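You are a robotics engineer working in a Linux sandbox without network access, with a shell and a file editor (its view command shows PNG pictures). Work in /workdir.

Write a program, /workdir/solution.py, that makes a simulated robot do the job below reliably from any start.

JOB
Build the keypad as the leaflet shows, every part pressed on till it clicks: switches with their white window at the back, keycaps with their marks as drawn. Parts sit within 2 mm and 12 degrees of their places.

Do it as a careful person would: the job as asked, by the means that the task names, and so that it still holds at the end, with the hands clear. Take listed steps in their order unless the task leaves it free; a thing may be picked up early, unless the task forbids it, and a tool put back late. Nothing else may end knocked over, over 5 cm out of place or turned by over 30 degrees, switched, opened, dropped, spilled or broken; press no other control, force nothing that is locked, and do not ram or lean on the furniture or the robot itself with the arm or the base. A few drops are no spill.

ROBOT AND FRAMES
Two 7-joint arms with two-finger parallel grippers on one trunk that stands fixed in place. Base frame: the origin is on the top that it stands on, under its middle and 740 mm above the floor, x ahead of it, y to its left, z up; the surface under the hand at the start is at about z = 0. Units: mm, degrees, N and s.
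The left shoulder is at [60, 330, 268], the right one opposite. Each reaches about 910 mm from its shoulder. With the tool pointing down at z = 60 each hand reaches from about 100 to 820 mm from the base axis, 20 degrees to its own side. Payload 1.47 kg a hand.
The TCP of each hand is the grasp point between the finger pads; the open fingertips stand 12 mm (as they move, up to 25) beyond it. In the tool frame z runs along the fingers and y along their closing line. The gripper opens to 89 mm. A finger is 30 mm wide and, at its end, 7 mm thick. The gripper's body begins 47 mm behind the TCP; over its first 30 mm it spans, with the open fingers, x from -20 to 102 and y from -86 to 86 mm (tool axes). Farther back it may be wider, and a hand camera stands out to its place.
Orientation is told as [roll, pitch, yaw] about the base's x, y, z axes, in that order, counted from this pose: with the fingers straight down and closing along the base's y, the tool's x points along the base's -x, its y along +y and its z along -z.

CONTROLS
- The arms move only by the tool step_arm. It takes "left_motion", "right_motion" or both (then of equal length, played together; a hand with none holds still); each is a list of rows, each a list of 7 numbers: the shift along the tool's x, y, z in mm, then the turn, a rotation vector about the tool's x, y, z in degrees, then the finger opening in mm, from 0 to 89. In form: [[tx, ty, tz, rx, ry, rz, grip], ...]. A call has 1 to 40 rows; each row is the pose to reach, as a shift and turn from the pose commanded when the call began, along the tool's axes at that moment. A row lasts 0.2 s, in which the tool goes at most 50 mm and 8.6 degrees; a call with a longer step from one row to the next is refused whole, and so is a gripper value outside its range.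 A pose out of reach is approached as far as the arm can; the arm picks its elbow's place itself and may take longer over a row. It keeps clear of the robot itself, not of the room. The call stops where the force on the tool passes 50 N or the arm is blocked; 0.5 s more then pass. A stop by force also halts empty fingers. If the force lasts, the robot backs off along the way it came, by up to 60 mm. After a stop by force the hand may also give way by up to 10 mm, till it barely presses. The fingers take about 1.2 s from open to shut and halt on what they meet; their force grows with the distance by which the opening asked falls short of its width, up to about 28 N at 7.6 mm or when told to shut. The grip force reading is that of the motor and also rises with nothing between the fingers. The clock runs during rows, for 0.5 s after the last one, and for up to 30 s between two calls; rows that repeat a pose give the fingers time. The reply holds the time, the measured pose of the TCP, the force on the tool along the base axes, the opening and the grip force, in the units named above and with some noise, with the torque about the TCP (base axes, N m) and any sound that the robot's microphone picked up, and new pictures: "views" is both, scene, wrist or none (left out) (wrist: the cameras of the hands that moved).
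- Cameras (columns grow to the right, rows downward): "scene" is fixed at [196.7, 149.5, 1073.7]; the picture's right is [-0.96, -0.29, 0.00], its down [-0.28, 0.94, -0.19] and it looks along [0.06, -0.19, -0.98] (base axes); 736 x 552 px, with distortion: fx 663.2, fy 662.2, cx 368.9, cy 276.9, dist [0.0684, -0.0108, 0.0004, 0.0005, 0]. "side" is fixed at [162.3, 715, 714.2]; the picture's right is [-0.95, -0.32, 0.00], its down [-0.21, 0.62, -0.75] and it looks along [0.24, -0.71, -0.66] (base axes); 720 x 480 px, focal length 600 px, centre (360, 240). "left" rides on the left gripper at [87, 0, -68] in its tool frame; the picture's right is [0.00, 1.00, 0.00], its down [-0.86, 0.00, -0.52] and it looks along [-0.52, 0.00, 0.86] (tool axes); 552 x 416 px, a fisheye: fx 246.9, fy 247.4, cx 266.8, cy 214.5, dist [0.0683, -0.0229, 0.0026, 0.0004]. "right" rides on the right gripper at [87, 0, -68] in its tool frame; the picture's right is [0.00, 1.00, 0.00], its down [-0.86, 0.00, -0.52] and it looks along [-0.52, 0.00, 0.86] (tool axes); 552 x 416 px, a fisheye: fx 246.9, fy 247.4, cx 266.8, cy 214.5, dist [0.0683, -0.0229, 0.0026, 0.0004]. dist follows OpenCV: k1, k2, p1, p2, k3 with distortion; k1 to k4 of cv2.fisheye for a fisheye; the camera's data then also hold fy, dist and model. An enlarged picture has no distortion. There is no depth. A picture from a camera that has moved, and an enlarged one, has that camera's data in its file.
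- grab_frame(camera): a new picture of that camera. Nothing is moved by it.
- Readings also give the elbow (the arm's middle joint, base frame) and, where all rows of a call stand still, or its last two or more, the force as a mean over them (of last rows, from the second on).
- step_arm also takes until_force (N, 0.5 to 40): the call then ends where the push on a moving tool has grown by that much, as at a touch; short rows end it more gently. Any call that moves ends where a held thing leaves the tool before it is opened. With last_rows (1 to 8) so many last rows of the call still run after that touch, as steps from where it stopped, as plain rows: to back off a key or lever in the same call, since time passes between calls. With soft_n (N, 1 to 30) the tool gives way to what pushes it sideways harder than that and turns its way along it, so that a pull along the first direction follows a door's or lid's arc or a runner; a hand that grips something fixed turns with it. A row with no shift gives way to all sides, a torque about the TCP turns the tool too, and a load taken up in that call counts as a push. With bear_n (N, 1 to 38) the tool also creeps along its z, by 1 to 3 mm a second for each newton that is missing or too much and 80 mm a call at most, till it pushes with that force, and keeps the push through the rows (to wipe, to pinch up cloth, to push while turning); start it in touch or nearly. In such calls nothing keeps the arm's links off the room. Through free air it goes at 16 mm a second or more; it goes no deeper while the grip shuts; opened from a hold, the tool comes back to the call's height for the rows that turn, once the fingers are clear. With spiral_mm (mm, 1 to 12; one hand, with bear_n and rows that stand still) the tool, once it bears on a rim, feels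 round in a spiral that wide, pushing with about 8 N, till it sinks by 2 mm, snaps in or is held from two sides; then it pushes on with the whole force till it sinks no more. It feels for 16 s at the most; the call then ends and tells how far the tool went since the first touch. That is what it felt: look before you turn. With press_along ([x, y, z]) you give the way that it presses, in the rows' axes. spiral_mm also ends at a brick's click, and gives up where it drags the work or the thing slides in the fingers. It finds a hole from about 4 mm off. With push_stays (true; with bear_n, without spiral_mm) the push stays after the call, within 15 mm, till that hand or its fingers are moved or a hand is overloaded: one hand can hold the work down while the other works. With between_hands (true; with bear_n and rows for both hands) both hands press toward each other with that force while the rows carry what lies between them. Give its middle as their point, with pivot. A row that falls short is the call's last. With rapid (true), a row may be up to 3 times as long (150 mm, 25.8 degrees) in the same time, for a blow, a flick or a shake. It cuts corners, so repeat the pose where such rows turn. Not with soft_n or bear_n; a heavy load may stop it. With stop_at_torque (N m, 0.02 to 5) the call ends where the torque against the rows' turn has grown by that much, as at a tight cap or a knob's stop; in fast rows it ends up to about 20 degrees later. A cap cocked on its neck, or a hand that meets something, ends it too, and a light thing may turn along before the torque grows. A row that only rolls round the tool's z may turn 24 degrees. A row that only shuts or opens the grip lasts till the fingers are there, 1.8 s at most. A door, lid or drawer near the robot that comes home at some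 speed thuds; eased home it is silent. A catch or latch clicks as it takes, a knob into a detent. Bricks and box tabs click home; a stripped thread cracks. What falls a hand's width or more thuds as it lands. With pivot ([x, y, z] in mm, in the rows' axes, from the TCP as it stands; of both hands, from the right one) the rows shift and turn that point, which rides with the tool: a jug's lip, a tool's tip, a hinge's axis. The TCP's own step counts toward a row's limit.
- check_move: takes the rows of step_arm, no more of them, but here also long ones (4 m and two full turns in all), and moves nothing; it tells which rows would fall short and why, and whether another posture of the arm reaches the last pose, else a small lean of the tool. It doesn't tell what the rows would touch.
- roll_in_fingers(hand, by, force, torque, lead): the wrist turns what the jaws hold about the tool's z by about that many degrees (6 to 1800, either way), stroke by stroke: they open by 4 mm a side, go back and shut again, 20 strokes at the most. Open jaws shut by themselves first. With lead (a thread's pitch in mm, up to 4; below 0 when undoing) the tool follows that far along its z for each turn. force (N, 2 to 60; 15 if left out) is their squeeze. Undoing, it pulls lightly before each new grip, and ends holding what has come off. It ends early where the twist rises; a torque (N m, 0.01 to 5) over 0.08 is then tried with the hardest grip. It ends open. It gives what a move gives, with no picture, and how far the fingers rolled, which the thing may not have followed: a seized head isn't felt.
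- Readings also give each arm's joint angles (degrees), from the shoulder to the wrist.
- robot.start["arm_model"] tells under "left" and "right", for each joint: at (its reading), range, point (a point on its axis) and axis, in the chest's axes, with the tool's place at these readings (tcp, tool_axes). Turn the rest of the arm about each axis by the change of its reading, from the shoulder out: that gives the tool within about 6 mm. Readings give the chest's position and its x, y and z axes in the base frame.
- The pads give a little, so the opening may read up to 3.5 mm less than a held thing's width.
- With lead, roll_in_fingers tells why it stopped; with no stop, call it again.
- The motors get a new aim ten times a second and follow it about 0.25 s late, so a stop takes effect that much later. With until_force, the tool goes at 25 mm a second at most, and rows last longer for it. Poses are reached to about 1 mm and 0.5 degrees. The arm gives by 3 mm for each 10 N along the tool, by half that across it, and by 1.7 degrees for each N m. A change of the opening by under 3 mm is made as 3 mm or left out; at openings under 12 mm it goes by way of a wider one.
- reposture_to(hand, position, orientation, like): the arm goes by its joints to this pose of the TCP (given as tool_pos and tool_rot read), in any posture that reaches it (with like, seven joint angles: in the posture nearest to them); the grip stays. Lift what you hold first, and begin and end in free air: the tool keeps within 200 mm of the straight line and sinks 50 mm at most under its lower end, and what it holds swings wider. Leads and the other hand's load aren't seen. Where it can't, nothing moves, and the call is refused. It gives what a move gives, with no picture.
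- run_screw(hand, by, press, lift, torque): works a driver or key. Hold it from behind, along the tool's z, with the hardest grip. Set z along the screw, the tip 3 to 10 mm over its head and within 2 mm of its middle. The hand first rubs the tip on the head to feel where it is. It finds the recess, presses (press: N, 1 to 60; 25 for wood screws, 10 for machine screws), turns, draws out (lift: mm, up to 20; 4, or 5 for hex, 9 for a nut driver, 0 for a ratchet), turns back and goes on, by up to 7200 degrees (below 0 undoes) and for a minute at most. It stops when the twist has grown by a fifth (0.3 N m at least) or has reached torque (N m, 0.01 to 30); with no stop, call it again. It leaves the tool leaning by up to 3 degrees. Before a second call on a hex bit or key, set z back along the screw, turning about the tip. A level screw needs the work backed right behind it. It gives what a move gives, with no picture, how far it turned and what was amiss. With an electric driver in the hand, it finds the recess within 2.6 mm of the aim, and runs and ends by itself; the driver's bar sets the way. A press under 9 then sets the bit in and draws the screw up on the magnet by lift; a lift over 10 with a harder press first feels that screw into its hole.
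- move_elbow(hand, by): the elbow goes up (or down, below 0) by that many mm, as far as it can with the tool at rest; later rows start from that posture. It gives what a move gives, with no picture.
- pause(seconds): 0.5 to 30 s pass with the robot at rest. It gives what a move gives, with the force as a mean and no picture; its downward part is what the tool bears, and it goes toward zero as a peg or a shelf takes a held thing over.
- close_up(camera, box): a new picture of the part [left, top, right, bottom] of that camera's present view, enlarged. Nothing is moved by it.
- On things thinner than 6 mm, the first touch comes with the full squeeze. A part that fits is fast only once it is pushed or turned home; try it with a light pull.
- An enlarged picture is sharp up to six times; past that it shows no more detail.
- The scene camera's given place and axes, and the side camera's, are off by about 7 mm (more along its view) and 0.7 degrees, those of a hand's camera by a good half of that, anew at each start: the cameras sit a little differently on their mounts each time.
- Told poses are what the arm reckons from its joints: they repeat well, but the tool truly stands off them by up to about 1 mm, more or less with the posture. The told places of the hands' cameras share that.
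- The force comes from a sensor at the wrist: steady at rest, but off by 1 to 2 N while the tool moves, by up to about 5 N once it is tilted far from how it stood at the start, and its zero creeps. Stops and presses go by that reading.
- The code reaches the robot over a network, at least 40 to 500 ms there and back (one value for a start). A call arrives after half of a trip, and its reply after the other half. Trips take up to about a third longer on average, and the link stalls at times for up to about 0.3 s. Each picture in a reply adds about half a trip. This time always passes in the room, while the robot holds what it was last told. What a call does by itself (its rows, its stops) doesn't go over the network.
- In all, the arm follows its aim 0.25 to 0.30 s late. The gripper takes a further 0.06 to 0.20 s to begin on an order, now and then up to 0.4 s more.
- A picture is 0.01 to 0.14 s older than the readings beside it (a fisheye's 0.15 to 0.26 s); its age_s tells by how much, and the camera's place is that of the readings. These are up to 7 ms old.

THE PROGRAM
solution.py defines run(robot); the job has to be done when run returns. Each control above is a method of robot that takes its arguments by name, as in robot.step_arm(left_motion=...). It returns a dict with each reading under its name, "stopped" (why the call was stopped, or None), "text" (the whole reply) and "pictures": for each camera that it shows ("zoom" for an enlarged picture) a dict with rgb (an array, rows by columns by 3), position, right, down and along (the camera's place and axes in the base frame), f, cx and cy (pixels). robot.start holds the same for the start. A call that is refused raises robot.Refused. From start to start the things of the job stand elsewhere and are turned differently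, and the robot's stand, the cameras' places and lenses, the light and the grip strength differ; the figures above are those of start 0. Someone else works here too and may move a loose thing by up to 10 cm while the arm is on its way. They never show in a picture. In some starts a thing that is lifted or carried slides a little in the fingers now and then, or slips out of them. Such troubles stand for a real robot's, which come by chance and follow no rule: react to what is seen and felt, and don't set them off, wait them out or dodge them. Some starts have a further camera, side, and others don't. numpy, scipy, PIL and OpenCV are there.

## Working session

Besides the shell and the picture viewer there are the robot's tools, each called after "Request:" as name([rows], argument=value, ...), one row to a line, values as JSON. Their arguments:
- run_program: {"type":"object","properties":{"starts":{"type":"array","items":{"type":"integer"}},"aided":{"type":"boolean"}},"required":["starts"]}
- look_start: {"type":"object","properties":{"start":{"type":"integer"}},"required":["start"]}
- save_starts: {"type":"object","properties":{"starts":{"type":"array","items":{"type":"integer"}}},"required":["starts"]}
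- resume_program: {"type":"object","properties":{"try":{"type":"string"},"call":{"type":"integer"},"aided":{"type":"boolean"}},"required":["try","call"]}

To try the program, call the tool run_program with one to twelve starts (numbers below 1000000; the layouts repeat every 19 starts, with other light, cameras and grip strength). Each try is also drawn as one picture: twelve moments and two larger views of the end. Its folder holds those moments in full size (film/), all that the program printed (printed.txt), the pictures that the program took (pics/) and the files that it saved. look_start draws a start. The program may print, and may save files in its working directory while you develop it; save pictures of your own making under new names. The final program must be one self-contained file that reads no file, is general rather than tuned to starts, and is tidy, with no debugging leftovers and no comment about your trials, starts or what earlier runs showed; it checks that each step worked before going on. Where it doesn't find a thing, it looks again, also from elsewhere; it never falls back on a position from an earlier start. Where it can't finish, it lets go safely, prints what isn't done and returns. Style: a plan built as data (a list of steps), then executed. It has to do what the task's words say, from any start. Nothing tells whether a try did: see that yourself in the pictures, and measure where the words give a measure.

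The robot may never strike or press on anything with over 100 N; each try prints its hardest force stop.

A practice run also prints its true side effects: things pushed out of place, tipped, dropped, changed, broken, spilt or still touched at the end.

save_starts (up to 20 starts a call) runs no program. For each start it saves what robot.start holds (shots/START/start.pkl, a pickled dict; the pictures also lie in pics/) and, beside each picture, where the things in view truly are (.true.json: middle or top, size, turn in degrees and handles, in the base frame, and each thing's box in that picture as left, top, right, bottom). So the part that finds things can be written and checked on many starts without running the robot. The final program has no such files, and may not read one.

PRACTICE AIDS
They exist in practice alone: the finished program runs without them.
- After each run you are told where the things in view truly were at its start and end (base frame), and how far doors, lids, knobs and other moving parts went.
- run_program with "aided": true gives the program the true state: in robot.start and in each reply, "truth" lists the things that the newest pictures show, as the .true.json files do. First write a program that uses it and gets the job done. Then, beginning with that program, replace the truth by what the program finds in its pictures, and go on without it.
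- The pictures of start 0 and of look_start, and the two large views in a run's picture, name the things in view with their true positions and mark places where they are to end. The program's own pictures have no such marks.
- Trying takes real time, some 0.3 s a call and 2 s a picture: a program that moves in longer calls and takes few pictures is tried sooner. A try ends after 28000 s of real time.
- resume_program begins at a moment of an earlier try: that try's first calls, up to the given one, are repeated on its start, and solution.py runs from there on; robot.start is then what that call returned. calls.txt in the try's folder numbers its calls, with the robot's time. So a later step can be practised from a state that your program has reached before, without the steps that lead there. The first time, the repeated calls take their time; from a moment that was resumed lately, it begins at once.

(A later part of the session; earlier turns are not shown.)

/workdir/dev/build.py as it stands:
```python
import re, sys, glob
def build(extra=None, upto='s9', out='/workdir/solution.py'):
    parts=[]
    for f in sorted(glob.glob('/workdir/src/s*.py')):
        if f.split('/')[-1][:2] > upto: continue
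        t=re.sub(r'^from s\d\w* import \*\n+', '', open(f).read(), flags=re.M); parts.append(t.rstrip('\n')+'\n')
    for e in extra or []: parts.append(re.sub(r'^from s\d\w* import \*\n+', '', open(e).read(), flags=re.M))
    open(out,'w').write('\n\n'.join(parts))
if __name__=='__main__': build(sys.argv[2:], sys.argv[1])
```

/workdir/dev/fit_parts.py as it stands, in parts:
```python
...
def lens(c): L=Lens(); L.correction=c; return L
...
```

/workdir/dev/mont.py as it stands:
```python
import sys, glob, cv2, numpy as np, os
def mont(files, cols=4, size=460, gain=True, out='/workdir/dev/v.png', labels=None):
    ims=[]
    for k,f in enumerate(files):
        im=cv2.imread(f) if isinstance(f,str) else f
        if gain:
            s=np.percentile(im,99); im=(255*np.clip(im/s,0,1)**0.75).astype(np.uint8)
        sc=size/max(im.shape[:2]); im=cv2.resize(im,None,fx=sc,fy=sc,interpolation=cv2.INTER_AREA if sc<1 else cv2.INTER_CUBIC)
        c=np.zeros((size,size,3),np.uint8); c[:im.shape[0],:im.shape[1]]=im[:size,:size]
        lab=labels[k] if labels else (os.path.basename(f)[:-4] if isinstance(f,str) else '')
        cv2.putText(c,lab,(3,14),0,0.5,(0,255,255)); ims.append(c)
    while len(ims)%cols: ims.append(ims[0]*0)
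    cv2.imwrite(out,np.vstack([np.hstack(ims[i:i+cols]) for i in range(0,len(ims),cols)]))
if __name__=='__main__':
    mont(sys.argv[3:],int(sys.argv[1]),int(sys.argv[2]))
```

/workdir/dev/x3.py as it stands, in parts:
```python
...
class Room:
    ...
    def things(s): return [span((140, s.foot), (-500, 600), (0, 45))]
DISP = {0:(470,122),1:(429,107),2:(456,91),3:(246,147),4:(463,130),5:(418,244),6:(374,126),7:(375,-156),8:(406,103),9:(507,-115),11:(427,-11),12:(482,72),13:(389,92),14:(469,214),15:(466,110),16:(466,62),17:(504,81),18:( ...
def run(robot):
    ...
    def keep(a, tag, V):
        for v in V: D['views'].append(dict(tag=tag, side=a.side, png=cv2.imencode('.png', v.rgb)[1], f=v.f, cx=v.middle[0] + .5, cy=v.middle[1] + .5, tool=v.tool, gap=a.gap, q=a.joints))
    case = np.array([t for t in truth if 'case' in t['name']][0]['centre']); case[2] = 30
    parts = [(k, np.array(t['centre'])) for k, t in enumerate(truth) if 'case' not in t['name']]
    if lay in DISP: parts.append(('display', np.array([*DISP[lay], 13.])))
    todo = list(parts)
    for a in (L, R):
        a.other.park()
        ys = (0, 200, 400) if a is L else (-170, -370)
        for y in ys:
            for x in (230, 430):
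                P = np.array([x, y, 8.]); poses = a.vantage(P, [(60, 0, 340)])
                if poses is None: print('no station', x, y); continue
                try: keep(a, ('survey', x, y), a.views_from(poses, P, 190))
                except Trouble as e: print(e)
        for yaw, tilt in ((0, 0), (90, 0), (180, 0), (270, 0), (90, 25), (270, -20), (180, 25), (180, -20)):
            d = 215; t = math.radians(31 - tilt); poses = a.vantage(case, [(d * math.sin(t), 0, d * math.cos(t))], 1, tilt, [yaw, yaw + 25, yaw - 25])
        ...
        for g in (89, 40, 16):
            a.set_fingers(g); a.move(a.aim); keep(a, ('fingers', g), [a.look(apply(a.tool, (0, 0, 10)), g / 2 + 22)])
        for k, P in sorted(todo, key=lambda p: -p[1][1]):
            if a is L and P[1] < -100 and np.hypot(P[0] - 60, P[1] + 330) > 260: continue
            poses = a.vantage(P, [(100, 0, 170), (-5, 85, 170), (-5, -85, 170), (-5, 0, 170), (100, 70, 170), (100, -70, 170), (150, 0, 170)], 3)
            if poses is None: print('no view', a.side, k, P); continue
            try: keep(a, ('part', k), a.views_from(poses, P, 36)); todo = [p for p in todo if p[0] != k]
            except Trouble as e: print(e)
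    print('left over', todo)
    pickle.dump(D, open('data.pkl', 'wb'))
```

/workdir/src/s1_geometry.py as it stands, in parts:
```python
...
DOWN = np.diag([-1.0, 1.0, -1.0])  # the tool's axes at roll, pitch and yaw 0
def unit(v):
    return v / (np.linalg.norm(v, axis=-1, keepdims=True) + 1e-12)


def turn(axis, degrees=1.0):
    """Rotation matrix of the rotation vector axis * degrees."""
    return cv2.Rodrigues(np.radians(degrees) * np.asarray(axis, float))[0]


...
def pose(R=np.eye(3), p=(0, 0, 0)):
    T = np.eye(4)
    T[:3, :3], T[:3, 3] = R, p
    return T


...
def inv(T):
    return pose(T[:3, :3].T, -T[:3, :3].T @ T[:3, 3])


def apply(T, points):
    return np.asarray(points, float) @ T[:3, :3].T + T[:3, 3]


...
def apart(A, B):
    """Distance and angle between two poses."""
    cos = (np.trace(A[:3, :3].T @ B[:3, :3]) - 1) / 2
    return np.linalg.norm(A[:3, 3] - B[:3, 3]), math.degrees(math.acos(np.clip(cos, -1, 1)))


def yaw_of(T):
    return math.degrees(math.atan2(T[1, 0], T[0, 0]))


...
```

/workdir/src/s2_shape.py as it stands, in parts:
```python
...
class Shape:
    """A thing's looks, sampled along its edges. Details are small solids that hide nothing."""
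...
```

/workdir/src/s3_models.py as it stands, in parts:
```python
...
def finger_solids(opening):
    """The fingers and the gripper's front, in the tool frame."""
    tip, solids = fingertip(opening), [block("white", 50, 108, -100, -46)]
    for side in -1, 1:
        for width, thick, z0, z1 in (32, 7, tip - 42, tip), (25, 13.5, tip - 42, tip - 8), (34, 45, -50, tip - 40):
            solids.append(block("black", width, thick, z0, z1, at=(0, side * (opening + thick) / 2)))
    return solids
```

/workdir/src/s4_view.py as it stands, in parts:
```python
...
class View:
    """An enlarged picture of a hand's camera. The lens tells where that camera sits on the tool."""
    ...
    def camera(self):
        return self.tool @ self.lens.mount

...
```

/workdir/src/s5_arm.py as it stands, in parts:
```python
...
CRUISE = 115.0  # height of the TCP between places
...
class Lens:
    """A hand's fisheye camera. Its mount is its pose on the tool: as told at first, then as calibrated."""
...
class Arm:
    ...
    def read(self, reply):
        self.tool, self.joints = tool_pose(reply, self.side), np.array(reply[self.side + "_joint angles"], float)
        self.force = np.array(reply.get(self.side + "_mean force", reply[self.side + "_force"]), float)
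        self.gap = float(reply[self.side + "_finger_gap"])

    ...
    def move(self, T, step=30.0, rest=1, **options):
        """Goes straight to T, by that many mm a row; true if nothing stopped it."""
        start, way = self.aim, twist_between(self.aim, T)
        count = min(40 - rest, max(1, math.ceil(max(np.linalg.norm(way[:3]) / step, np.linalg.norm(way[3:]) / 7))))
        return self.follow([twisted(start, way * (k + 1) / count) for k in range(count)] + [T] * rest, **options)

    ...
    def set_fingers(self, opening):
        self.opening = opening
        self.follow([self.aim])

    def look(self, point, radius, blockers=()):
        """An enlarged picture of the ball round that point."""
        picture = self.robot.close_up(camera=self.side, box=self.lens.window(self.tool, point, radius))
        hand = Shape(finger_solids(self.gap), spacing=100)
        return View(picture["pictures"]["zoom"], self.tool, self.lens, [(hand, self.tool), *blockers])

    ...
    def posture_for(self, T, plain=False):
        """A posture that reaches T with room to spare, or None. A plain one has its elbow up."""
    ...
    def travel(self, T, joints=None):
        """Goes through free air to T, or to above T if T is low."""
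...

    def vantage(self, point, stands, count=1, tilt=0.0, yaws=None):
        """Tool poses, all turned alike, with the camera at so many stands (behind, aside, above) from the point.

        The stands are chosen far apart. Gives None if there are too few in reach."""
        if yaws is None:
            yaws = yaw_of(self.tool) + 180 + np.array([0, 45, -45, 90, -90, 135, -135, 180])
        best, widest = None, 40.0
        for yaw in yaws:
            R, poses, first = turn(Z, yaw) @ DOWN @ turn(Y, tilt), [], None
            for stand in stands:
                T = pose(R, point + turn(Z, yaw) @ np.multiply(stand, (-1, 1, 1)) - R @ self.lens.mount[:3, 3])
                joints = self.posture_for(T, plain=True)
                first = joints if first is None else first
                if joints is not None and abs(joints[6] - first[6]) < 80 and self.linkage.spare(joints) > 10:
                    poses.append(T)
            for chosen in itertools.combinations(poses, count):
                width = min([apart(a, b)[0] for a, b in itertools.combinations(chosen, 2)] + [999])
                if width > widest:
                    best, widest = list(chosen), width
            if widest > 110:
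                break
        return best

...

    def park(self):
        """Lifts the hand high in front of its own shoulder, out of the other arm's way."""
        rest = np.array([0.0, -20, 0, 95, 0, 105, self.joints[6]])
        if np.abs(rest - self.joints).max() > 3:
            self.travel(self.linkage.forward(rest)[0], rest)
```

```bash
cd /workdir && sed -n 1,40p runs/014_start42/calls.txt | cut -c1-150; sed -n 100,125p runs/014_start42/calls.txt | cut -c1-150; du -sh runs/014_start42
```

```text
1 2.6 s reposture_to
2 4.8 s reposture_to
3 7.2 s step_arm
4 7.5 s close_up
5 10.2 s reposture_to
6 12.5 s step_arm
7 12.9 s close_up
8 15.5 s reposture_to
9 17.0 s step_arm
10 17.4 s close_up
11 19.4 s reposture_to
12 21.0 s step_arm
13 21.4 s close_up
14 28.9 s reposture_to
15 30.4 s step_arm
16 30.8 s close_up
17 38.0 s reposture_to
18 39.6 s step_arm
19 39.9 s close_up
20 43.0 s reposture_to
21 44.5 s step_arm
22 44.8 s close_up
23 47.4 s reposture_to
24 49.0 s step_arm
25 49.3 s close_up
26 52.4 s reposture_to
27 53.9 s step_arm
28 54.2 s close_up
29 57.9 s reposture_to
30 59.4 s step_arm
31 59.7 s close_up
32 65.8 s reposture_to
33 67.3 s step_arm
34 67.7 s close_up
35 72.7 s reposture_to
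36 74.2 s step_arm
37 74.6 s close_up
38 77.2 s reposture_to
39 78.7 s step_arm
40 79.1 s close_up
100 167.0 s close_up
101 169.6 s step_arm
102 169.9 s close_up
103 172.2 s reposture_to
104 173.8 s step_arm
105 174.1 s close_up
106 176.4 s step_arm
107 176.8 s close_up
108 179.1 s step_arm
109 179.5 s close_up
110 182.1 s reposture_to
111 183.6 s step_arm
112 184.0 s close_up
113 186.3 s step_arm
114 186.7 s close_up
115 189.2 s step_arm
116 189.5 s close_up
117 191.7 s reposture_to
118 193.2 s step_arm
119 193.6 s close_up
120 195.7 s step_arm
121 196.1 s close_up
122 198.2 s step_arm
123 198.6 s close_up
124 201.3 s reposture_to
125 203.6 s reposture_to
58M	runs/014_start42
```

```bash
cd /workdir && cat > dev/data.py <<'EOF'
import sys,pickle,glob,time; sys.path.insert(0,'/workdir/src'); sys.path.insert(0,'/workdir/dev')
from s5_arm import *
from mont import mont
np.set_printoptions(suppress=True,precision=2,linewidth=200)
def load(run):
    D=pickle.load(open(run+'/data.pkl','rb')); lens={}
    for s,d in D['lens'].items():
        l=Lens.__new__(Lens); l.__dict__.update(d); lens[s]=l
    V=[]
    for v in D['views']:
        w=View(dict(rgb=cv2.imdecode(v['png'],1),f=v['f'],cx=v['cx'],cy=v['cy']),v['tool'],lens[v['side']],[(Shape(finger_solids(v['gap']),spacing=100),v['tool'])])
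        w.tag,w.side,w.gap=v['tag'],v['side'],v['gap']; V.append(w)
    return D['truth'],lens,V
def bgr(v): return np.ascontiguousarray(v.rgb[...,::-1])
EOF
python - <<'EOF'
import sys; sys.path.insert(0,'/workdir/dev')
from data import *
t,l,V=load('/workdir/runs/014_start46')
S=[v for v in V if v.tag[0]=='survey']
mont([bgr(v) for v in S],4,400,False,labels=[str(v.tag[1:]) for v in S])
EOF
```

```text
(no output)
```

View /workdir/dev/v.png

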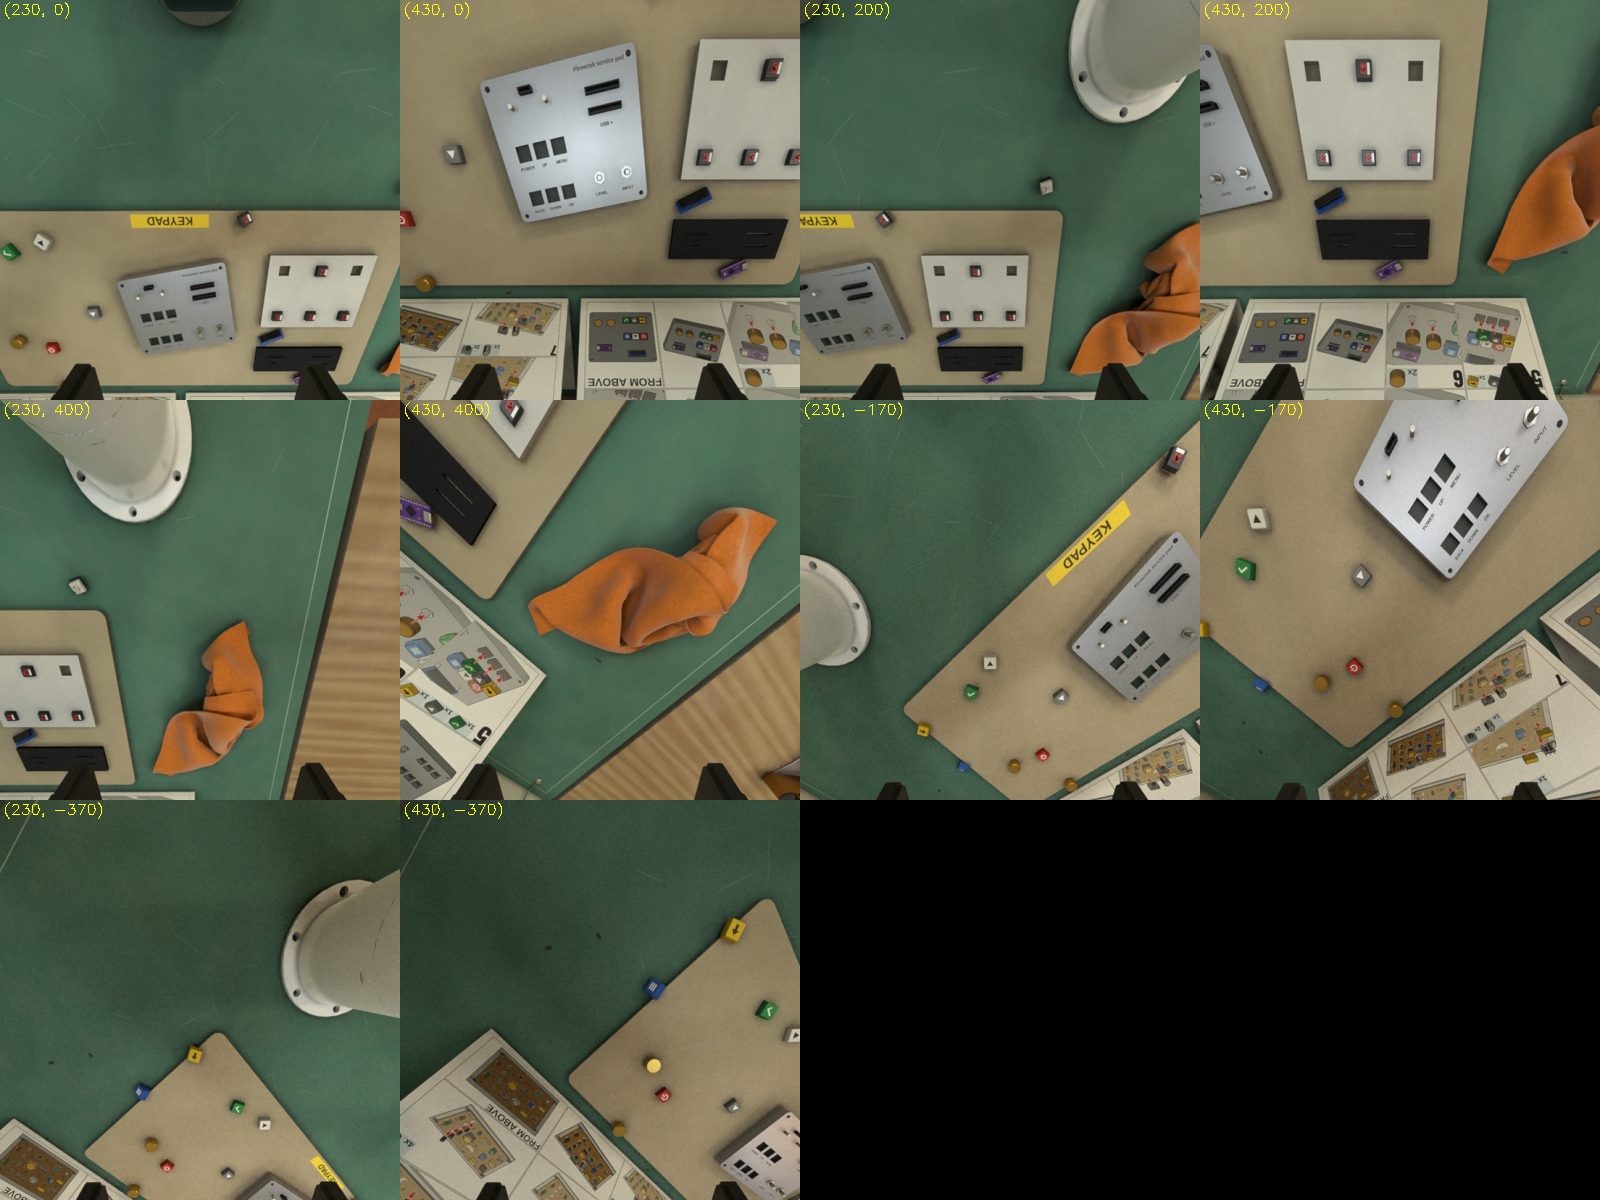

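```bash
cd /workdir && python - <<'EOF'
s=open('src/s5_arm.py').read()
a=s.index('    def vantage(self'); b=s.index('    def park(self)')
s=s[:a]+'''    def vantage(self, point, eyes, yaws=None, tilts=(0, 25, -20), radius=10.0):
        """The nearest tool pose and posture that put the camera at one of the eyes, with the point in view.

        The view must stay free of the fingers for that many degrees round the point."""
        yaws = yaw_of(self.tool) + 180 + np.arange(0, 360, 45) if yaws is None else yaws
        choices = []
        for yaw, tilt in itertools.product(yaws, tilts):
            R = turn(Z, yaw) @ DOWN @ turn(Y, tilt)
            for eye in eyes:
                T = pose(R, eye - R @ self.lens.mount[:3, 3])
                right, down, along = apply(inv(T @ self.lens.mount), point)
                if along > 0 and abs(right) < 0.6 * along and radius - 46 < math.degrees(math.atan2(down, along)) < 12 - radius:
                    distance, angle = apart(T, self.tool)
                    choices.append((distance + 2 * angle + abs(tilt), len(choices), T))
        for _, _, T in sorted(choices):
            joints = self.posture_for(T, plain=True) if T[2, 3] > CRUISE - 35 else None
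            if joints is not None:
                return T, joints
        return None

    def stand(self, T, joints):
        """Goes to a place to look from, and comes to rest there."""
        self.travel(T, joints)
        self.move(T, rest=0)

    def views_of(self, point, radius, count=3, distance=205.0, blockers=()):
        """Pictures of the ball round that point from up to so many sides."""
        ways, views = [turn(Z, a) @ turn(Y, b) @ Z for b in (30, 15) for a in range(0, 360, 45)], []
        used, self.opening = [], 89.0
        for _ in range(count):
            for least in 0.76, 0.88:
                free = [w for w in ways[:8 if least < 0.8 else None] if all(w @ u < least for u in used)]
                found = self.vantage(point, [point + distance * w for w in free])
                if found:
                    self.stand(*found)
                    views.append(self.look(point, radius, blockers))
                    used.append(unit(views[-1].camera[:3, 3] - point))
                    break
        return views

'''+s[b:]
open('src/s5_arm.py','w').write(s)
s=open('dev/x3.py').read()
a=s.index("        ys = (0, 200, 400)"); b=s.index("    print('left over'")
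s=s[:a]+'''        a.opening = 89.0
        stations = [(400, 400), (250, 380), (230, 200), (420, 200), (420, 10), (230, 10)] if a is L else [(230, -170), (420, -170), (420, -350), (250, -380)]
        for x, y in stations:
            P = np.array([x, y, 8.]); f = a.vantage(P, [P + (dx, dy, 340) for dx, dy in ((0, 0), (60, 0), (0, -60 * np.sign(y)))], tilts=(28,), radius=0)
            if f is None: print('no station', x, y); continue
            try: a.stand(*f); keep(a, ('survey', x, y), [a.look(P, 200)])
            except Trouble as e: print(e)
        for yaw, tilt in ((0, 0), (90, 25), (90, -15), (180, 0), (180, 28), (270, -15), (270, 20)):
            d = 230; t = math.radians(26 - tilt); f = None
            for yy in (yaw, yaw + 30, yaw - 30):
                f = f or a.vantage(case, [case + turn(Z, yy) @ (-d * math.sin(t), 0, d * math.cos(t))], [yy], (tilt,), 5)
            if f is None: print('no calib', a.side, yaw, tilt); continue
            try: a.stand(*f); keep(a, ('case', yaw, tilt), [a.look(case, 100)])
            except Trouble as e: print(e)
        for g in (89, 16):
            a.set_fingers(g); a.move(a.aim); keep(a, ('fingers', g), [a.look(apply(a.tool, (0, 0, 10)), g / 2 + 22)])
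        for k, P in sorted(todo, key=lambda p: -p[1][1]):
            if a is L and P[1] < -50: continue
            try: V = a.views_of(P, 36)
            except Trouble as e: print(e); continue
            keep(a, ('part', k), V)
            if len(V) < 3: print('views', a.side, k, P, len(V))
            else: todo = [p for p in todo if p[0] != k]
'''+s[b:]
s=s.replace("DISP = {0:(470,122)","DISP = {10:(400,60),0:(470,122)")
open('dev/x3.py','w').write(s)
EOF
python dev/build.py s5 dev/x3.py && python -c "import solution"; python - <<'EOF'
import json
for t in json.load(open('/workdir/shots/10/pics/000_scene.true.json'))['things']: print(t['name'],t['centre'])
EOF
```

```text
keypad case [359.0, -42.0, 26.0]
key switch [282.0, 213.0, 19.0]
key switch [283.0, 163.0, 19.0]
key switch [283.0, 113.0, 19.0]
key switch [460.0, 256.0, 17.0]
key switch [393.0, 147.0, 17.0]
key switch [442.0, 56.0, 17.0]
red keycap [307.0, -220.0, 13.0]
white keycap [252.0, -94.0, 13.0]
blue keycap [363.0, -294.0, 13.0]
yellow keycap [289.0, -296.0, 13.0]
grey keycap [360.0, -174.0, 13.0]
green keycap [245.0, -249.0, 13.0]
knurled knob [384.0, 101.0, 16.0]
knurled knob [495.0, -348.0, 16.0]
controller module [376.0, 276.0, 14.0]
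```

View /workdir/shots/10/pics/000_scene.png

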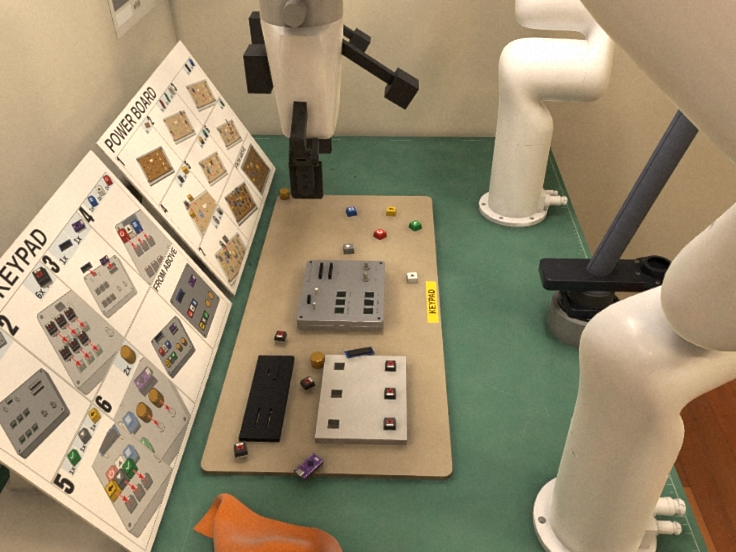

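```bash
cd /workdir && sed -i 's/10:(400,60)/10:(322,85)/' dev/x3.py && python dev/build.py s5 dev/x3.py
```

```text
(no output)
```

Request:
run_program(starts=[57,58,59,61,62,63,64,65,69,73], aided=true)

```text
start 57: the program ran to its end; ended at 280 s after 248 calls; force stops 0; side effects: none; picture: runs/015_start57/film.png
truly, at the start (base frame, mm): keypad case middle [390.0, -42.0, 26.0], turned 146.0 degrees; key switch middle [256.0, 294.0, 8.0], turned -6.0 degrees; key switch middle [238.0, 159.0, 17.0], turned -34.0 degrees; key switch middle [236.0, 66.0, 17.0], turned 9.0 degrees; key switch middle [355.0, 215.0, 19.0], turned 0.0 degrees; key switch middle [355.0, 165.0, 19.0], turned 0.0 degrees; key switch middle [406.0, 101.0, 16.0], turned 124.0 degrees; red keycap middle [393.0, -213.0, 13.0], turned 147.0 degrees; white keycap middle [295.0, -173.0, 13.0], turned -9.0 degrees; blue keycap middle [347.0, -331.0, 13.0], turned 101.0 degrees; yellow keycap middle [270.0, -292.0, 13.0], turned -13.0 degrees; grey keycap middle [335.0, -178.0, 13.0], turned -100.0 degrees; green keycap middle [280.0, -245.0, 13.0], turned -90.0 degrees; knurled knob middle [356.0, -258.0, 16.0], turned -73.0 degrees; knurled knob middle [500.0, -335.0, 16.0], turned -61.0 degrees; controller module middle [331.0, 272.0, 14.0], turned -80.0 degrees
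truly, at the end (base frame, mm): keypad case middle [390.0, -42.0, 26.0], turned 146.0 degrees; key switch middle [256.0, 294.0, 8.0], turned -6.0 degrees; key switch middle [238.0, 159.0, 17.0], turned -34.0 degrees; key switch middle [236.0, 66.0, 17.0], turned 9.0 degrees; key switch middle [355.0, 215.0, 19.0], turned 0.0 degrees; key switch middle [355.0, 165.0, 19.0], turned 0.0 degrees; key switch middle [406.0, 101.0, 16.0], turned 124.0 degrees; red keycap middle [393.0, -213.0, 13.0], turned 147.0 degrees; white keycap middle [295.0, -173.0, 13.0], turned -9.0 degrees; blue keycap middle [347.0, -331.0, 13.0], turned 101.0 degrees; yellow keycap middle [270.0, -292.0, 13.0], turned -13.0 degrees; grey keycap middle [335.0, -178.0, 13.0], turned -100.0 degrees; green keycap middle [280.0, -245.0, 13.0], turned -90.0 degrees; knurled knob middle [356.0, -258.0, 16.0], turned -73.0 degrees; knurled knob middle [500.0, -335.0, 16.0], turned -61.0 degrees; controller module middle [331.0, 272.0, 14.0], turned -80.0 degrees
the left arm finds no clear way to [130. 198.  97.]
no calib right 180 0
the right arm finds no clear way to [ 269. -308.  123.]
left over [(10, array([ 270., -292.,   13.]))]

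start 58: the program ran to its end; ended at 305 s after 243 calls; force stops 0; side effects: none; picture: runs/015_start58/film.png
truly, at the start (base frame, mm): keypad case middle [249.0, -1.0, 26.0], turned -36.0 degrees; key switch middle [248.0, 370.0, 8.0], turned 90.0 degrees; key switch middle [183.0, 228.0, 17.0], turned 0.0 degrees; key switch middle [179.0, 128.0, 17.0], turned -11.0 degrees; key switch middle [343.0, 294.0, 17.0], turned 54.0 degrees; key switch middle [346.0, 218.0, 17.0], turned -91.0 degrees; key switch middle [360.0, 169.0, 17.0], turned -71.0 degrees; red keycap middle [290.0, -195.0, 13.0], turned -90.0 degrees; white keycap middle [209.0, -149.0, 13.0], turned -83.0 degrees; blue keycap middle [290.0, -250.0, 13.0], turned -90.0 degrees; yellow keycap middle [176.0, -226.0, 13.0], turned 24.0 degrees; grey keycap middle [290.0, -140.0, 13.0], turned -90.0 degrees; green keycap middle [230.0, -195.0, 13.0], turned -90.0 degrees; knurled knob middle [410.0, -205.0, 16.0], turned 178.0 degrees; knurled knob middle [373.0, -324.0, 10.0], turned 12.0 degrees; controller module middle [441.0, 272.0, 14.0], turned 39.0 degrees
truly, at the end (base frame, mm): keypad case middle [249.0, -1.0, 26.0], turned -36.0 degrees; key switch middle [248.0, 370.0, 8.0], turned 90.0 degrees; key switch middle [183.0, 228.0, 17.0], turned 0.0 degrees; key switch middle [179.0, 128.0, 17.0], turned -11.0 degrees; key switch middle [343.0, 294.0, 17.0], turned 54.0 degrees; key switch middle [346.0, 218.0, 17.0], turned -91.0 degrees; key switch middle [360.0, 169.0, 17.0], turned -71.0 degrees; red keycap middle [290.0, -195.0, 13.0], turned -90.0 degrees; white keycap middle [209.0, -149.0, 13.0], turned -83.0 degrees; blue keycap middle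 [290.0, -250.0, 13.0], turned -90.0 degrees; yellow keycap middle [176.0, -226.0, 13.0], turned 24.0 degrees; grey keycap middle [290.0, -140.0, 13.0], turned -90.0 degrees; green keycap middle [230.0, -195.0, 13.0], turned -90.0 degrees; knurled knob middle [410.0, -205.0, 16.0], turned 178.0 degrees; knurled knob middle [373.0, -324.0, 10.0], turned 12.0 degrees; controller module middle [441.0, 272.0, 14.0], turned 39.0 degrees
no calib left 180 28
the left arm finds no clear way to [ 46. 194.  97.]
no calib right 180 28
no calib right 270 20
views right 2 [183. 228.  17.] 2
left over [(2, array([183., 228.,  17.]))]

start 59: the program ran to its end; ended at 380 s after 248 calls; force stops 0; side effects: none; picture: runs/015_start59/film.png
truly, at the start (base frame, mm): keypad case middle [381.0, -35.0, 26.0], turned -96.0 degrees; key switch middle [196.0, 238.0, 8.0], turned -144.0 degrees; key switch middle [188.0, 197.0, 9.0], turned 140.0 degrees; key switch middle [226.0, 167.0, 17.0], turned -74.0 degrees; key switch middle [327.0, 304.0, 17.0], turned -130.0 degrees; key switch middle [355.0, 215.0, 19.0], turned 0.0 degrees; key switch middle [371.0, 116.0, 17.0], turned -111.0 degrees; red keycap middle [340.0, -195.0, 13.0], turned -90.0 degrees; white keycap middle [298.0, -159.0, 13.0], turned 167.0 degrees; blue keycap middle [391.0, -294.0, 13.0], turned -163.0 degrees; yellow keycap middle [303.0, -229.0, 13.0], turned -163.0 degrees; grey keycap middle [373.0, -154.0, 13.0], turned -3.0 degrees; green keycap middle [257.0, -201.0, 13.0], turned -149.0 degrees; knurled knob middle [464.0, 131.0, 16.0], turned 46.0 degrees; knurled knob middle [460.0, -244.0, 16.0], turned -10.0 degrees; controller module middle [404.0, 323.0, 14.0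], turned 24.0 degrees
truly, at the end (base frame, mm): keypad case middle [381.0, -35.0, 26.0], turned -96.0 degrees; key switch middle [196.0, 238.0, 8.0], turned -144.0 degrees; key switch middle [188.0, 197.0, 9.0], turned 140.0 degrees; key switch middle [226.0, 167.0, 17.0], turned -74.0 degrees; key switch middle [327.0, 304.0, 17.0], turned -130.0 degrees; key switch middle [355.0, 215.0, 19.0], turned 0.0 degrees; key switch middle [371.0, 116.0, 17.0], turned -111.0 degrees; red keycap middle [340.0, -195.0, 13.0], turned -90.0 degrees; white keycap middle [298.0, -159.0, 13.0], turned 167.0 degrees; blue keycap middle [391.0, -294.0, 13.0], turned -163.0 degrees; yellow keycap middle [303.0, -229.0, 13.0], turned -163.0 degrees; grey keycap middle [373.0, -154.0, 13.0], turned -3.0 degrees; green keycap middle [257.0, -201.0, 13.0], turned -149.0 degrees; knurled knob middle [464.0, 131.0, 16.0], turned 46.0 degrees; knurled knob middle [460.0, -244.0, 16.0], turned -10.0 degrees; controller module middle [404.0, 323.0, 14.0], turned 24.0 degrees
left over []

start 61: the program ran to its end; ended at 290 s after 240 calls; force stops 0; side effects: none; picture: runs/015_start61/film.png
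truly, at the start (base frame, mm): keypad case middle [377.0, 15.0, 26.0], turned -174.0 degrees; key switch middle [231.0, 215.0, 17.0], turned -151.0 degrees; key switch middle [284.0, 166.0, 19.0], turned 0.0 degrees; key switch middle [272.0, 50.0, 17.0], turned 171.0 degrees; key switch middle [397.0, 226.0, 16.0], turned -103.0 degrees; key switch middle [354.0, 166.0, 19.0], turned 0.0 degrees; key switch middle [354.0, 116.0, 19.0], turned 0.0 degrees; red keycap middle [366.0, -248.0, 13.0], turned -26.0 degrees; white keycap middle [260.0, -212.0, 13.0], turned -74.0 degrees; blue keycap middle [419.0, -322.0, 13.0], turned -12.0 degrees; yellow keycap middle [254.0, -409.0, 5.0], turned -24.0 degrees; grey keycap middle [396.0, -167.0, 13.0], turned 176.0 degrees; green keycap middle [250.0, -251.0, 13.0], turned 123.0 degrees; knurled knob middle [335.0, -169.0, 16.0], turned -5.0 degrees; knurled knob middle [459.0, -286.0, 16.0], turned -177.0 degrees; controller module middle [325.0, 307.0, 5.0], turned -3.0 degrees
truly, at the end (base frame, mm): keypad case middle [377.0, 15.0, 26.0], turned -174.0 degrees; key switch middle [231.0, 215.0, 17.0], turned -151.0 degrees; key switch middle [284.0, 166.0, 19.0], turned 0.0 degrees; key switch middle [272.0, 50.0, 17.0], turned 171.0 degrees; key switch middle [397.0, 226.0, 16.0], turned -103.0 degrees; key switch middle [354.0, 166.0, 19.0], turned 0.0 degrees; key switch middle [354.0, 116.0, 19.0], turned 0.0 degrees; red keycap middle [366.0, -248.0, 13.0], turned -26.0 degrees; white keycap middle [260.0, -212.0, 13.0], turned -74.0 degrees; blue keycap middle [419.0, -322.0, 13.0], turned -12.0 degrees; yellow keycap middle [254.0, -409.0, 5.0], turned -24.0 degrees; grey keycap middle [396.0, -167.0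, 13.0], turned 176.0 degrees; green keycap middle [250.0, -251.0, 13.0], turned 123.0 degrees; knurled knob middle [335.0, -169.0, 16.0], turned -5.0 degrees; knurled knob middle [459.0, -286.0, 16.0], turned -177.0 degrees; controller module middle [325.0, 307.0, 5.0], turned -3.0 degrees
views right 10 [ 254. -409.    5.] 2
left over [(10, array([ 254., -409.,    5.]))]

start 62: the program ran to its end; ended at 346 s after 234 calls; force stops 0; side effects: none; picture: runs/015_start62/film.png
truly, at the start (base frame, mm): keypad case middle [363.0, 88.0, 26.0], turned 71.0 degrees; key switch middle [231.0, 340.0, 17.0], turned 177.0 degrees; key switch middle [285.0, 265.0, 19.0], turned 0.0 degrees; key switch middle [246.0, 200.0, 17.0], turned 175.0 degrees; key switch middle [398.0, 321.0, 16.0], turned 21.0 degrees; key switch middle [355.0, 265.0, 19.0], turned 0.0 degrees; key switch middle [355.0, 215.0, 19.0], turned 0.0 degrees; red keycap middle [340.0, -145.0, 13.0], turned -90.0 degrees; white keycap middle [280.0, -90.0, 13.0], turned 0.0 degrees; blue keycap middle [381.0, -225.0, 13.0], turned 8.0 degrees; yellow keycap middle [234.0, -297.0, 5.0], turned -79.0 degrees; grey keycap middle [340.0, -90.0, 13.0], turned -90.0 degrees; green keycap middle [134.0, -173.0, 5.0], turned -49.0 degrees; knurled knob middle [483.0, -108.0, 16.0], turned -98.0 degrees; knurled knob middle [334.0, -218.0, 16.0], turned 126.0 degrees; controller module middle [435.0, 391.0, 11.0], turned 89.0 degrees
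truly, at the end (base frame, mm): keypad case middle [363.0, 88.0, 26.0], turned 71.0 degrees; key switch middle [231.0, 340.0, 17.0], turned 177.0 degrees; key switch middle [285.0, 265.0, 19.0], turned 0.0 degrees; key switch middle [246.0, 200.0, 17.0], turned 175.0 degrees; key switch middle [398.0, 321.0, 16.0], turned 21.0 degrees; key switch middle [355.0, 265.0, 19.0], turned 0.0 degrees; key switch middle [355.0, 215.0, 19.0], turned 0.0 degrees; red keycap middle [340.0, -145.0, 13.0], turned -90.0 degrees; white keycap middle [280.0, -90.0, 13.0], turned 0.0 degrees; blue keycap middle [381.0, -225.0, 13.0], turned 8.0 degrees; yellow keycap middle [234.0, -297.0, 5.0], turned -79.0 degrees; grey keycap middle [340.0, -90.0, 13.0], turned -90.0 degrees; green keycap middle [134.0, -173.0, 5.0], turned -49.0 degrees; knurled knob middle [483.0, -108.0, 16.0], turned -98.0 degrees; knurled knob middle [334.0, -218.0, 16.0], turned 126.0 degrees; controller module middle [435.0, 391.0, 11.0], turned 89.0 degrees
the right arm finds no clear way to [ 140. -110.  105.]
the right arm finds no clear way to [ 378. -191.  126.]
left over [(12, array([ 134., -173.,    5.])), (14, array([ 334., -218.,   16.]))]

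start 63: the program ran to its end; ended at 297 s after 243 calls; force stops 0; side effects: none; picture: runs/015_start63/film.png
truly, at the start (base frame, mm): keypad case middle [277.0, -18.0, 26.0], turned 49.0 degrees; key switch middle [180.0, 277.0, 17.0], turned 66.0 degrees; key switch middle [235.0, 215.0, 19.0], turned 0.0 degrees; key switch middle [222.0, 105.0, 17.0], turned -82.0 degrees; key switch middle [305.0, 265.0, 19.0], turned 0.0 degrees; key switch middle [354.0, 217.0, 16.0], turned -146.0 degrees; key switch middle [288.0, 130.0, 17.0], turned 114.0 degrees; red keycap middle [334.0, -163.0, 13.0], turned -120.0 degrees; white keycap middle [230.0, -140.0, 13.0], turned 0.0 degrees; blue keycap middle [384.0, -317.0, 10.0], turned -82.0 degrees; yellow keycap middle [235.0, -285.0, 13.0], turned -34.0 degrees; grey keycap middle [290.0, -140.0, 13.0], turned -90.0 degrees; green keycap middle [230.0, -195.0, 13.0], turned -90.0 degrees; knurled knob middle [442.0, 122.0, 16.0], turned -139.0 degrees; knurled knob middle [301.0, -281.0, 16.0], turned -140.0 degrees; controller module middle [433.0, 340.0, 11.0], turned 116.0 degrees
truly, at the end (base frame, mm): keypad case middle [277.0, -18.0, 26.0], turned 49.0 degrees; key switch middle [180.0, 277.0, 17.0], turned 66.0 degrees; key switch middle [235.0, 215.0, 19.0], turned 0.0 degrees; key switch middle [222.0, 105.0, 17.0], turned -82.0 degrees; key switch middle [305.0, 265.0, 19.0], turned 0.0 degrees; key switch middle [354.0, 217.0, 16.0], turned -146.0 degrees; key switch middle [288.0, 130.0, 17.0], turned 114.0 degrees; red keycap middle [334.0, -163.0, 13.0], turned -120.0 degrees; white keycap middle [230.0, -140.0, 13.0], turned 0.0 degrees; blue keycap middle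 [384.0, -317.0, 10.0], turned -82.0 degrees; yellow keycap middle [235.0, -285.0, 13.0], turned -34.0 degrees; grey keycap middle [290.0, -140.0, 13.0], turned -90.0 degrees; green keycap middle [230.0, -195.0, 13.0], turned -90.0 degrees; knurled knob middle [442.0, 122.0, 16.0], turned -139.0 degrees; knurled knob middle [301.0, -281.0, 16.0], turned -140.0 degrees; controller module middle [433.0, 340.0, 11.0], turned 116.0 degrees
no calib left 180 28
no calib right 180 28
left over []

start 64: the program ran to its end; ended at 346 s after 234 calls; force stops 0; side effects: none; picture: runs/015_start64/film.png
truly, at the start (base frame, mm): keypad case middle [302.0, -26.0, 26.0], turned 17.0 degrees; key switch middle [289.0, 287.0, 8.0], turned 11.0 degrees; key switch middle [287.0, 160.0, 19.0], turned 0.0 degrees; key switch middle [287.0, 110.0, 19.0], turned 0.0 degrees; key switch middle [395.0, 217.0, 17.0], turned 128.0 degrees; key switch middle [357.0, 160.0, 19.0], turned 0.0 degrees; key switch middle [357.0, 110.0, 19.0], turned 0.0 degrees; red keycap middle [388.0, -252.0, 13.0], turned 84.0 degrees; white keycap middle [255.0, -161.0, 13.0], turned 72.0 degrees; blue keycap middle [389.0, -310.0, 13.0], turned -84.0 degrees; yellow keycap middle [295.0, -311.0, 13.0], turned 51.0 degrees; grey keycap middle [396.0, -220.0, 13.0], turned -95.0 degrees; green keycap middle [232.0, -289.0, 13.0], turned 175.0 degrees; knurled knob middle [479.0, -126.0, 16.0], turned 170.0 degrees; knurled knob middle [474.0, -306.0, 16.0], turned 59.0 degrees; controller module middle [404.0, 299.0, 5.0], turned -174.0 degrees
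truly, at the end (base frame, mm): keypad case middle [302.0, -26.0, 26.0], turned 17.0 degrees; key switch middle [289.0, 287.0, 8.0], turned 11.0 degrees; key switch middle [287.0, 160.0, 19.0], turned 0.0 degrees; key switch middle [287.0, 110.0, 19.0], turned 0.0 degrees; key switch middle [395.0, 217.0, 17.0], turned 128.0 degrees; key switch middle [357.0, 160.0, 19.0], turned 0.0 degrees; key switch middle [357.0, 110.0, 19.0], turned 0.0 degrees; red keycap middle [388.0, -252.0, 13.0], turned 84.0 degrees; white keycap middle [255.0, -161.0, 13.0], turned 72.0 degrees; blue keycap middle [389.0, -310.0, 13.0], turned -84.0 degrees; yellow keycap middle [295.0, -311.0, 13.0], turned 51.0 degrees; grey keycap middle [396.0, -220.0, 13.0], turned -95.0 degrees; green keycap middle [232.0, -289.0, 13.0], turned 175.0 degrees; knurled knob middle [479.0, -126.0, 16.0], turned 170.0 degrees; knurled knob middle [474.0, -306.0, 16.0], turned 59.0 degrees; controller module middle [404.0, 299.0, 5.0], turned -174.0 degrees
no calib right 180 28
the right arm finds no clear way to [252. -84.  92.]
the right arm finds no clear way to [ 222. -188.   92.]
left over [(10, array([ 295., -311.,   13.])), ('display', array([ 375., -156.,   13.]))]

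start 65: the program ran to its end; ended at 281 s after 251 calls; force stops 0; side effects: none; picture: runs/015_start65/film.png
truly, at the start (base frame, mm): keypad case middle [345.0, -31.0, 26.0], turned 101.0 degrees; key switch middle [183.0, 254.0, 8.0], turned -162.0 degrees; key switch middle [285.0, 165.0, 19.0], turned 0.0 degrees; key switch middle [219.0, 55.0, 17.0], turned 32.0 degrees; key switch middle [355.0, 215.0, 19.0], turned 0.0 degrees; key switch middle [355.0, 165.0, 19.0], turned 0.0 degrees; key switch middle [355.0, 115.0, 19.0], turned 0.0 degrees; red keycap middle [419.0, -248.0, 13.0], turned -179.0 degrees; white keycap middle [246.0, -207.0, 13.0], turned 50.0 degrees; blue keycap middle [349.0, -368.0, 10.0], turned -165.0 degrees; yellow keycap middle [255.0, -357.0, 13.0], turned -150.0 degrees; grey keycap middle [352.0, -164.0, 13.0], turned 93.0 degrees; green keycap middle [260.0, -257.0, 13.0], turned 28.0 degrees; knurled knob middle [503.0, -249.0, 16.0], turned 19.0 degrees; knurled knob middle [404.0, -297.0, 16.0], turned 19.0 degrees; controller module middle [484.0, 184.0, 15.0], turned 118.0 degrees
truly, at the end (base frame, mm): keypad case middle [345.0, -31.0, 26.0], turned 101.0 degrees; key switch middle [183.0, 254.0, 8.0], turned -162.0 degrees; key switch middle [285.0, 165.0, 19.0], turned 0.0 degrees; key switch middle [219.0, 55.0, 17.0], turned 32.0 degrees; key switch middle [355.0, 215.0, 19.0], turned 0.0 degrees; key switch middle [355.0, 165.0, 19.0], turned 0.0 degrees; key switch middle [355.0, 115.0, 19.0], turned 0.0 degrees; red keycap middle [419.0, -248.0, 13.0], turned -179.0 degrees; white keycap middle [246.0, -207.0, 13.0], turned 50.0 degrees; blue keycap middle [349.0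, -368.0, 10.0], turned -165.0 degrees; yellow keycap middle [255.0, -357.0, 13.0], turned -150.0 degrees; grey keycap middle [352.0, -164.0, 13.0], turned 93.0 degrees; green keycap middle [260.0, -257.0, 13.0], turned 28.0 degrees; knurled knob middle [503.0, -249.0, 16.0], turned 19.0 degrees; knurled knob middle [404.0, -297.0, 16.0], turned 19.0 degrees; controller module middle [484.0, 184.0, 15.0], turned 118.0 degrees
left over []

start 69: the program ran to its end; ended at 286 s after 247 calls; force stops 0; side effects: none; picture: runs/015_start69/film.png
truly, at the start (base frame, mm): keypad case middle [380.0, 27.0, 26.0], turned 99.0 degrees; key switch middle [277.0, 368.0, 8.0], turned -179.0 degrees; key switch middle [285.0, 215.0, 19.0], turned 0.0 degrees; key switch middle [247.0, 140.0, 17.0], turned -56.0 degrees; key switch middle [409.0, 232.0, 17.0], turned 11.0 degrees; key switch middle [355.0, 215.0, 19.0], turned 0.0 degrees; key switch middle [391.0, 168.0, 17.0], turned 87.0 degrees; red keycap middle [340.0, -195.0, 13.0], turned -90.0 degrees; white keycap middle [298.0, -129.0, 13.0], turned 54.0 degrees; blue keycap middle [335.0, -277.0, 13.0], turned -70.0 degrees; yellow keycap middle [196.0, -268.0, 8.0], turned -73.0 degrees; grey keycap middle [340.0, -140.0, 13.0], turned -90.0 degrees; green keycap middle [254.0, -204.0, 13.0], turned 1.0 degrees; knurled knob middle [387.0, -130.0, 16.0], turned -115.0 degrees; knurled knob middle [388.0, -281.0, 16.0], turned -71.0 degrees; controller module middle [326.0, 330.0, 14.0], turned -64.0 degrees
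truly, at the end (base frame, mm): keypad case middle [380.0, 27.0, 26.0], turned 99.0 degrees; key switch middle [277.0, 368.0, 8.0], turned -179.0 degrees; key switch middle [285.0, 215.0, 19.0], turned 0.0 degrees; key switch middle [247.0, 140.0, 17.0], turned -56.0 degrees; key switch middle [409.0, 232.0, 17.0], turned 11.0 degrees; key switch middle [355.0, 215.0, 19.0], turned 0.0 degrees; key switch middle [391.0, 168.0, 17.0], turned 87.0 degrees; red keycap middle [340.0, -195.0, 13.0], turned -90.0 degrees; white keycap middle [298.0, -129.0, 13.0], turned 54.0 degrees; blue keycap middle [335.0, -277.0, 13.0], turned -70.0 degrees; yellow keycap middle [196.0, -268.0, 8.0], turned -73.0 degrees; grey keycap middle [340.0, -140.0, 13.0], turned -90.0 degrees; green keycap middle [254.0, -204.0, 13.0], turned 1.0 degrees; knurled knob middle [387.0, -130.0, 16.0], turned -115.0 degrees; knurled knob middle [388.0, -281.0, 16.0], turned -71.0 degrees; controller module middle [326.0, 330.0, 14.0], turned -64.0 degrees
left over []

start 73: the program ran to its end; ended at 347 s after 246 calls; force stops 0; side effects: none; picture: runs/015_start73/film.png
truly, at the start (base frame, mm): keypad case middle [374.0, -63.0, 26.0], turned 44.0 degrees; key switch middle [186.0, 243.0, 9.0], turned -11.0 degrees; key switch middle [285.0, 165.0, 19.0], turned 0.0 degrees; key switch middle [244.0, 127.0, 17.0], turned -153.0 degrees; key switch middle [357.0, 276.0, 17.0], turned -5.0 degrees; key switch middle [397.0, 165.0, 16.0], turned 29.0 degrees; key switch middle [385.0, 105.0, 17.0], turned -89.0 degrees; red keycap middle [340.0, -245.0, 13.0], turned -90.0 degrees; white keycap middle [239.0, -183.0, 13.0], turned 101.0 degrees; blue keycap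 middle [335.0, -322.0, 13.0], turned -60.0 degrees; yellow keycap middle [189.0, -301.0, 5.0], turned 32.0 degrees; grey keycap middle [340.0, -190.0, 13.0], turned -90.0 degrees; green keycap middle [250.0, -267.0, 13.0], turned 95.0 degrees; knurled knob middle [469.0, -199.0, 16.0], turned 7.0 degrees; knurled knob middle [500.0, -309.0, 16.0], turned -23.0 degrees; controller module middle [468.0, 251.0, 14.0], turned -165.0 degrees
truly, at the end (base frame, mm): keypad case middle [374.0, -63.0, 26.0], turned 44.0 degrees; key switch middle [186.0, 243.0, 9.0], turned -11.0 degrees; key switch middle [285.0, 165.0, 19.0], turned 0.0 degrees; key switch middle [244.0, 127.0, 17.0], turned -153.0 degrees; key switch middle [357.0, 276.0, 17.0], turned -5.0 degrees; key switch middle [397.0, 165.0, 16.0], turned 29.0 degrees; key switch middle [385.0, 105.0, 17.0], turned -89.0 degrees; red keycap middle [340.0, -245.0, 13.0], turned -90.0 degrees; white keycap middle [239.0, -183.0, 13.0], turned 101.0 degrees; blue keycap middle [335.0, -322.0, 13.0], turned -60.0 degrees; yellow keycap middle [189.0, -301.0, 5.0], turned 32.0 degrees; grey keycap middle [340.0, -190.0, 13.0], turned -90.0 degrees; green keycap middle [250.0, -267.0, 13.0], turned 95.0 degrees; knurled knob middle [469.0, -199.0, 16.0], turned 7.0 degrees; knurled knob middle [500.0, -309.0, 16.0], turned -23.0 degrees; controller module middle [468.0, 251.0, 14.0], turned -165.0 degrees
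the left arm finds no clear way to [114. 216. 153.]
views right 10 [ 189. -300.    5.] 2
left over [(10, array([ 189., -300.,    5.]))]
```

```bash
cd /workdir
python - <<'EOF'
import sys; sys.path.insert(0,'/workdir/dev')
from data import *
ims=[];lab=[]
for r in sorted(glob.glob('/workdir/runs/015_*')):
    t,l,V=load(r)
    for k in ['display']+[k for k,x in enumerate(t) if x['tilt']>10]:
        S=[v for v in V if v.tag==('part',k)]
        for v in S[:2]: ims.append(bgr(v)); lab.append(r[-2:]+' '+(k if k=='display' else t[k]['name'][:10]+str(t[k]['tilt'])))
print(len(ims))
mont(ims[:64],8,220,False,labels=lab)
EOF
```

```text
58
```

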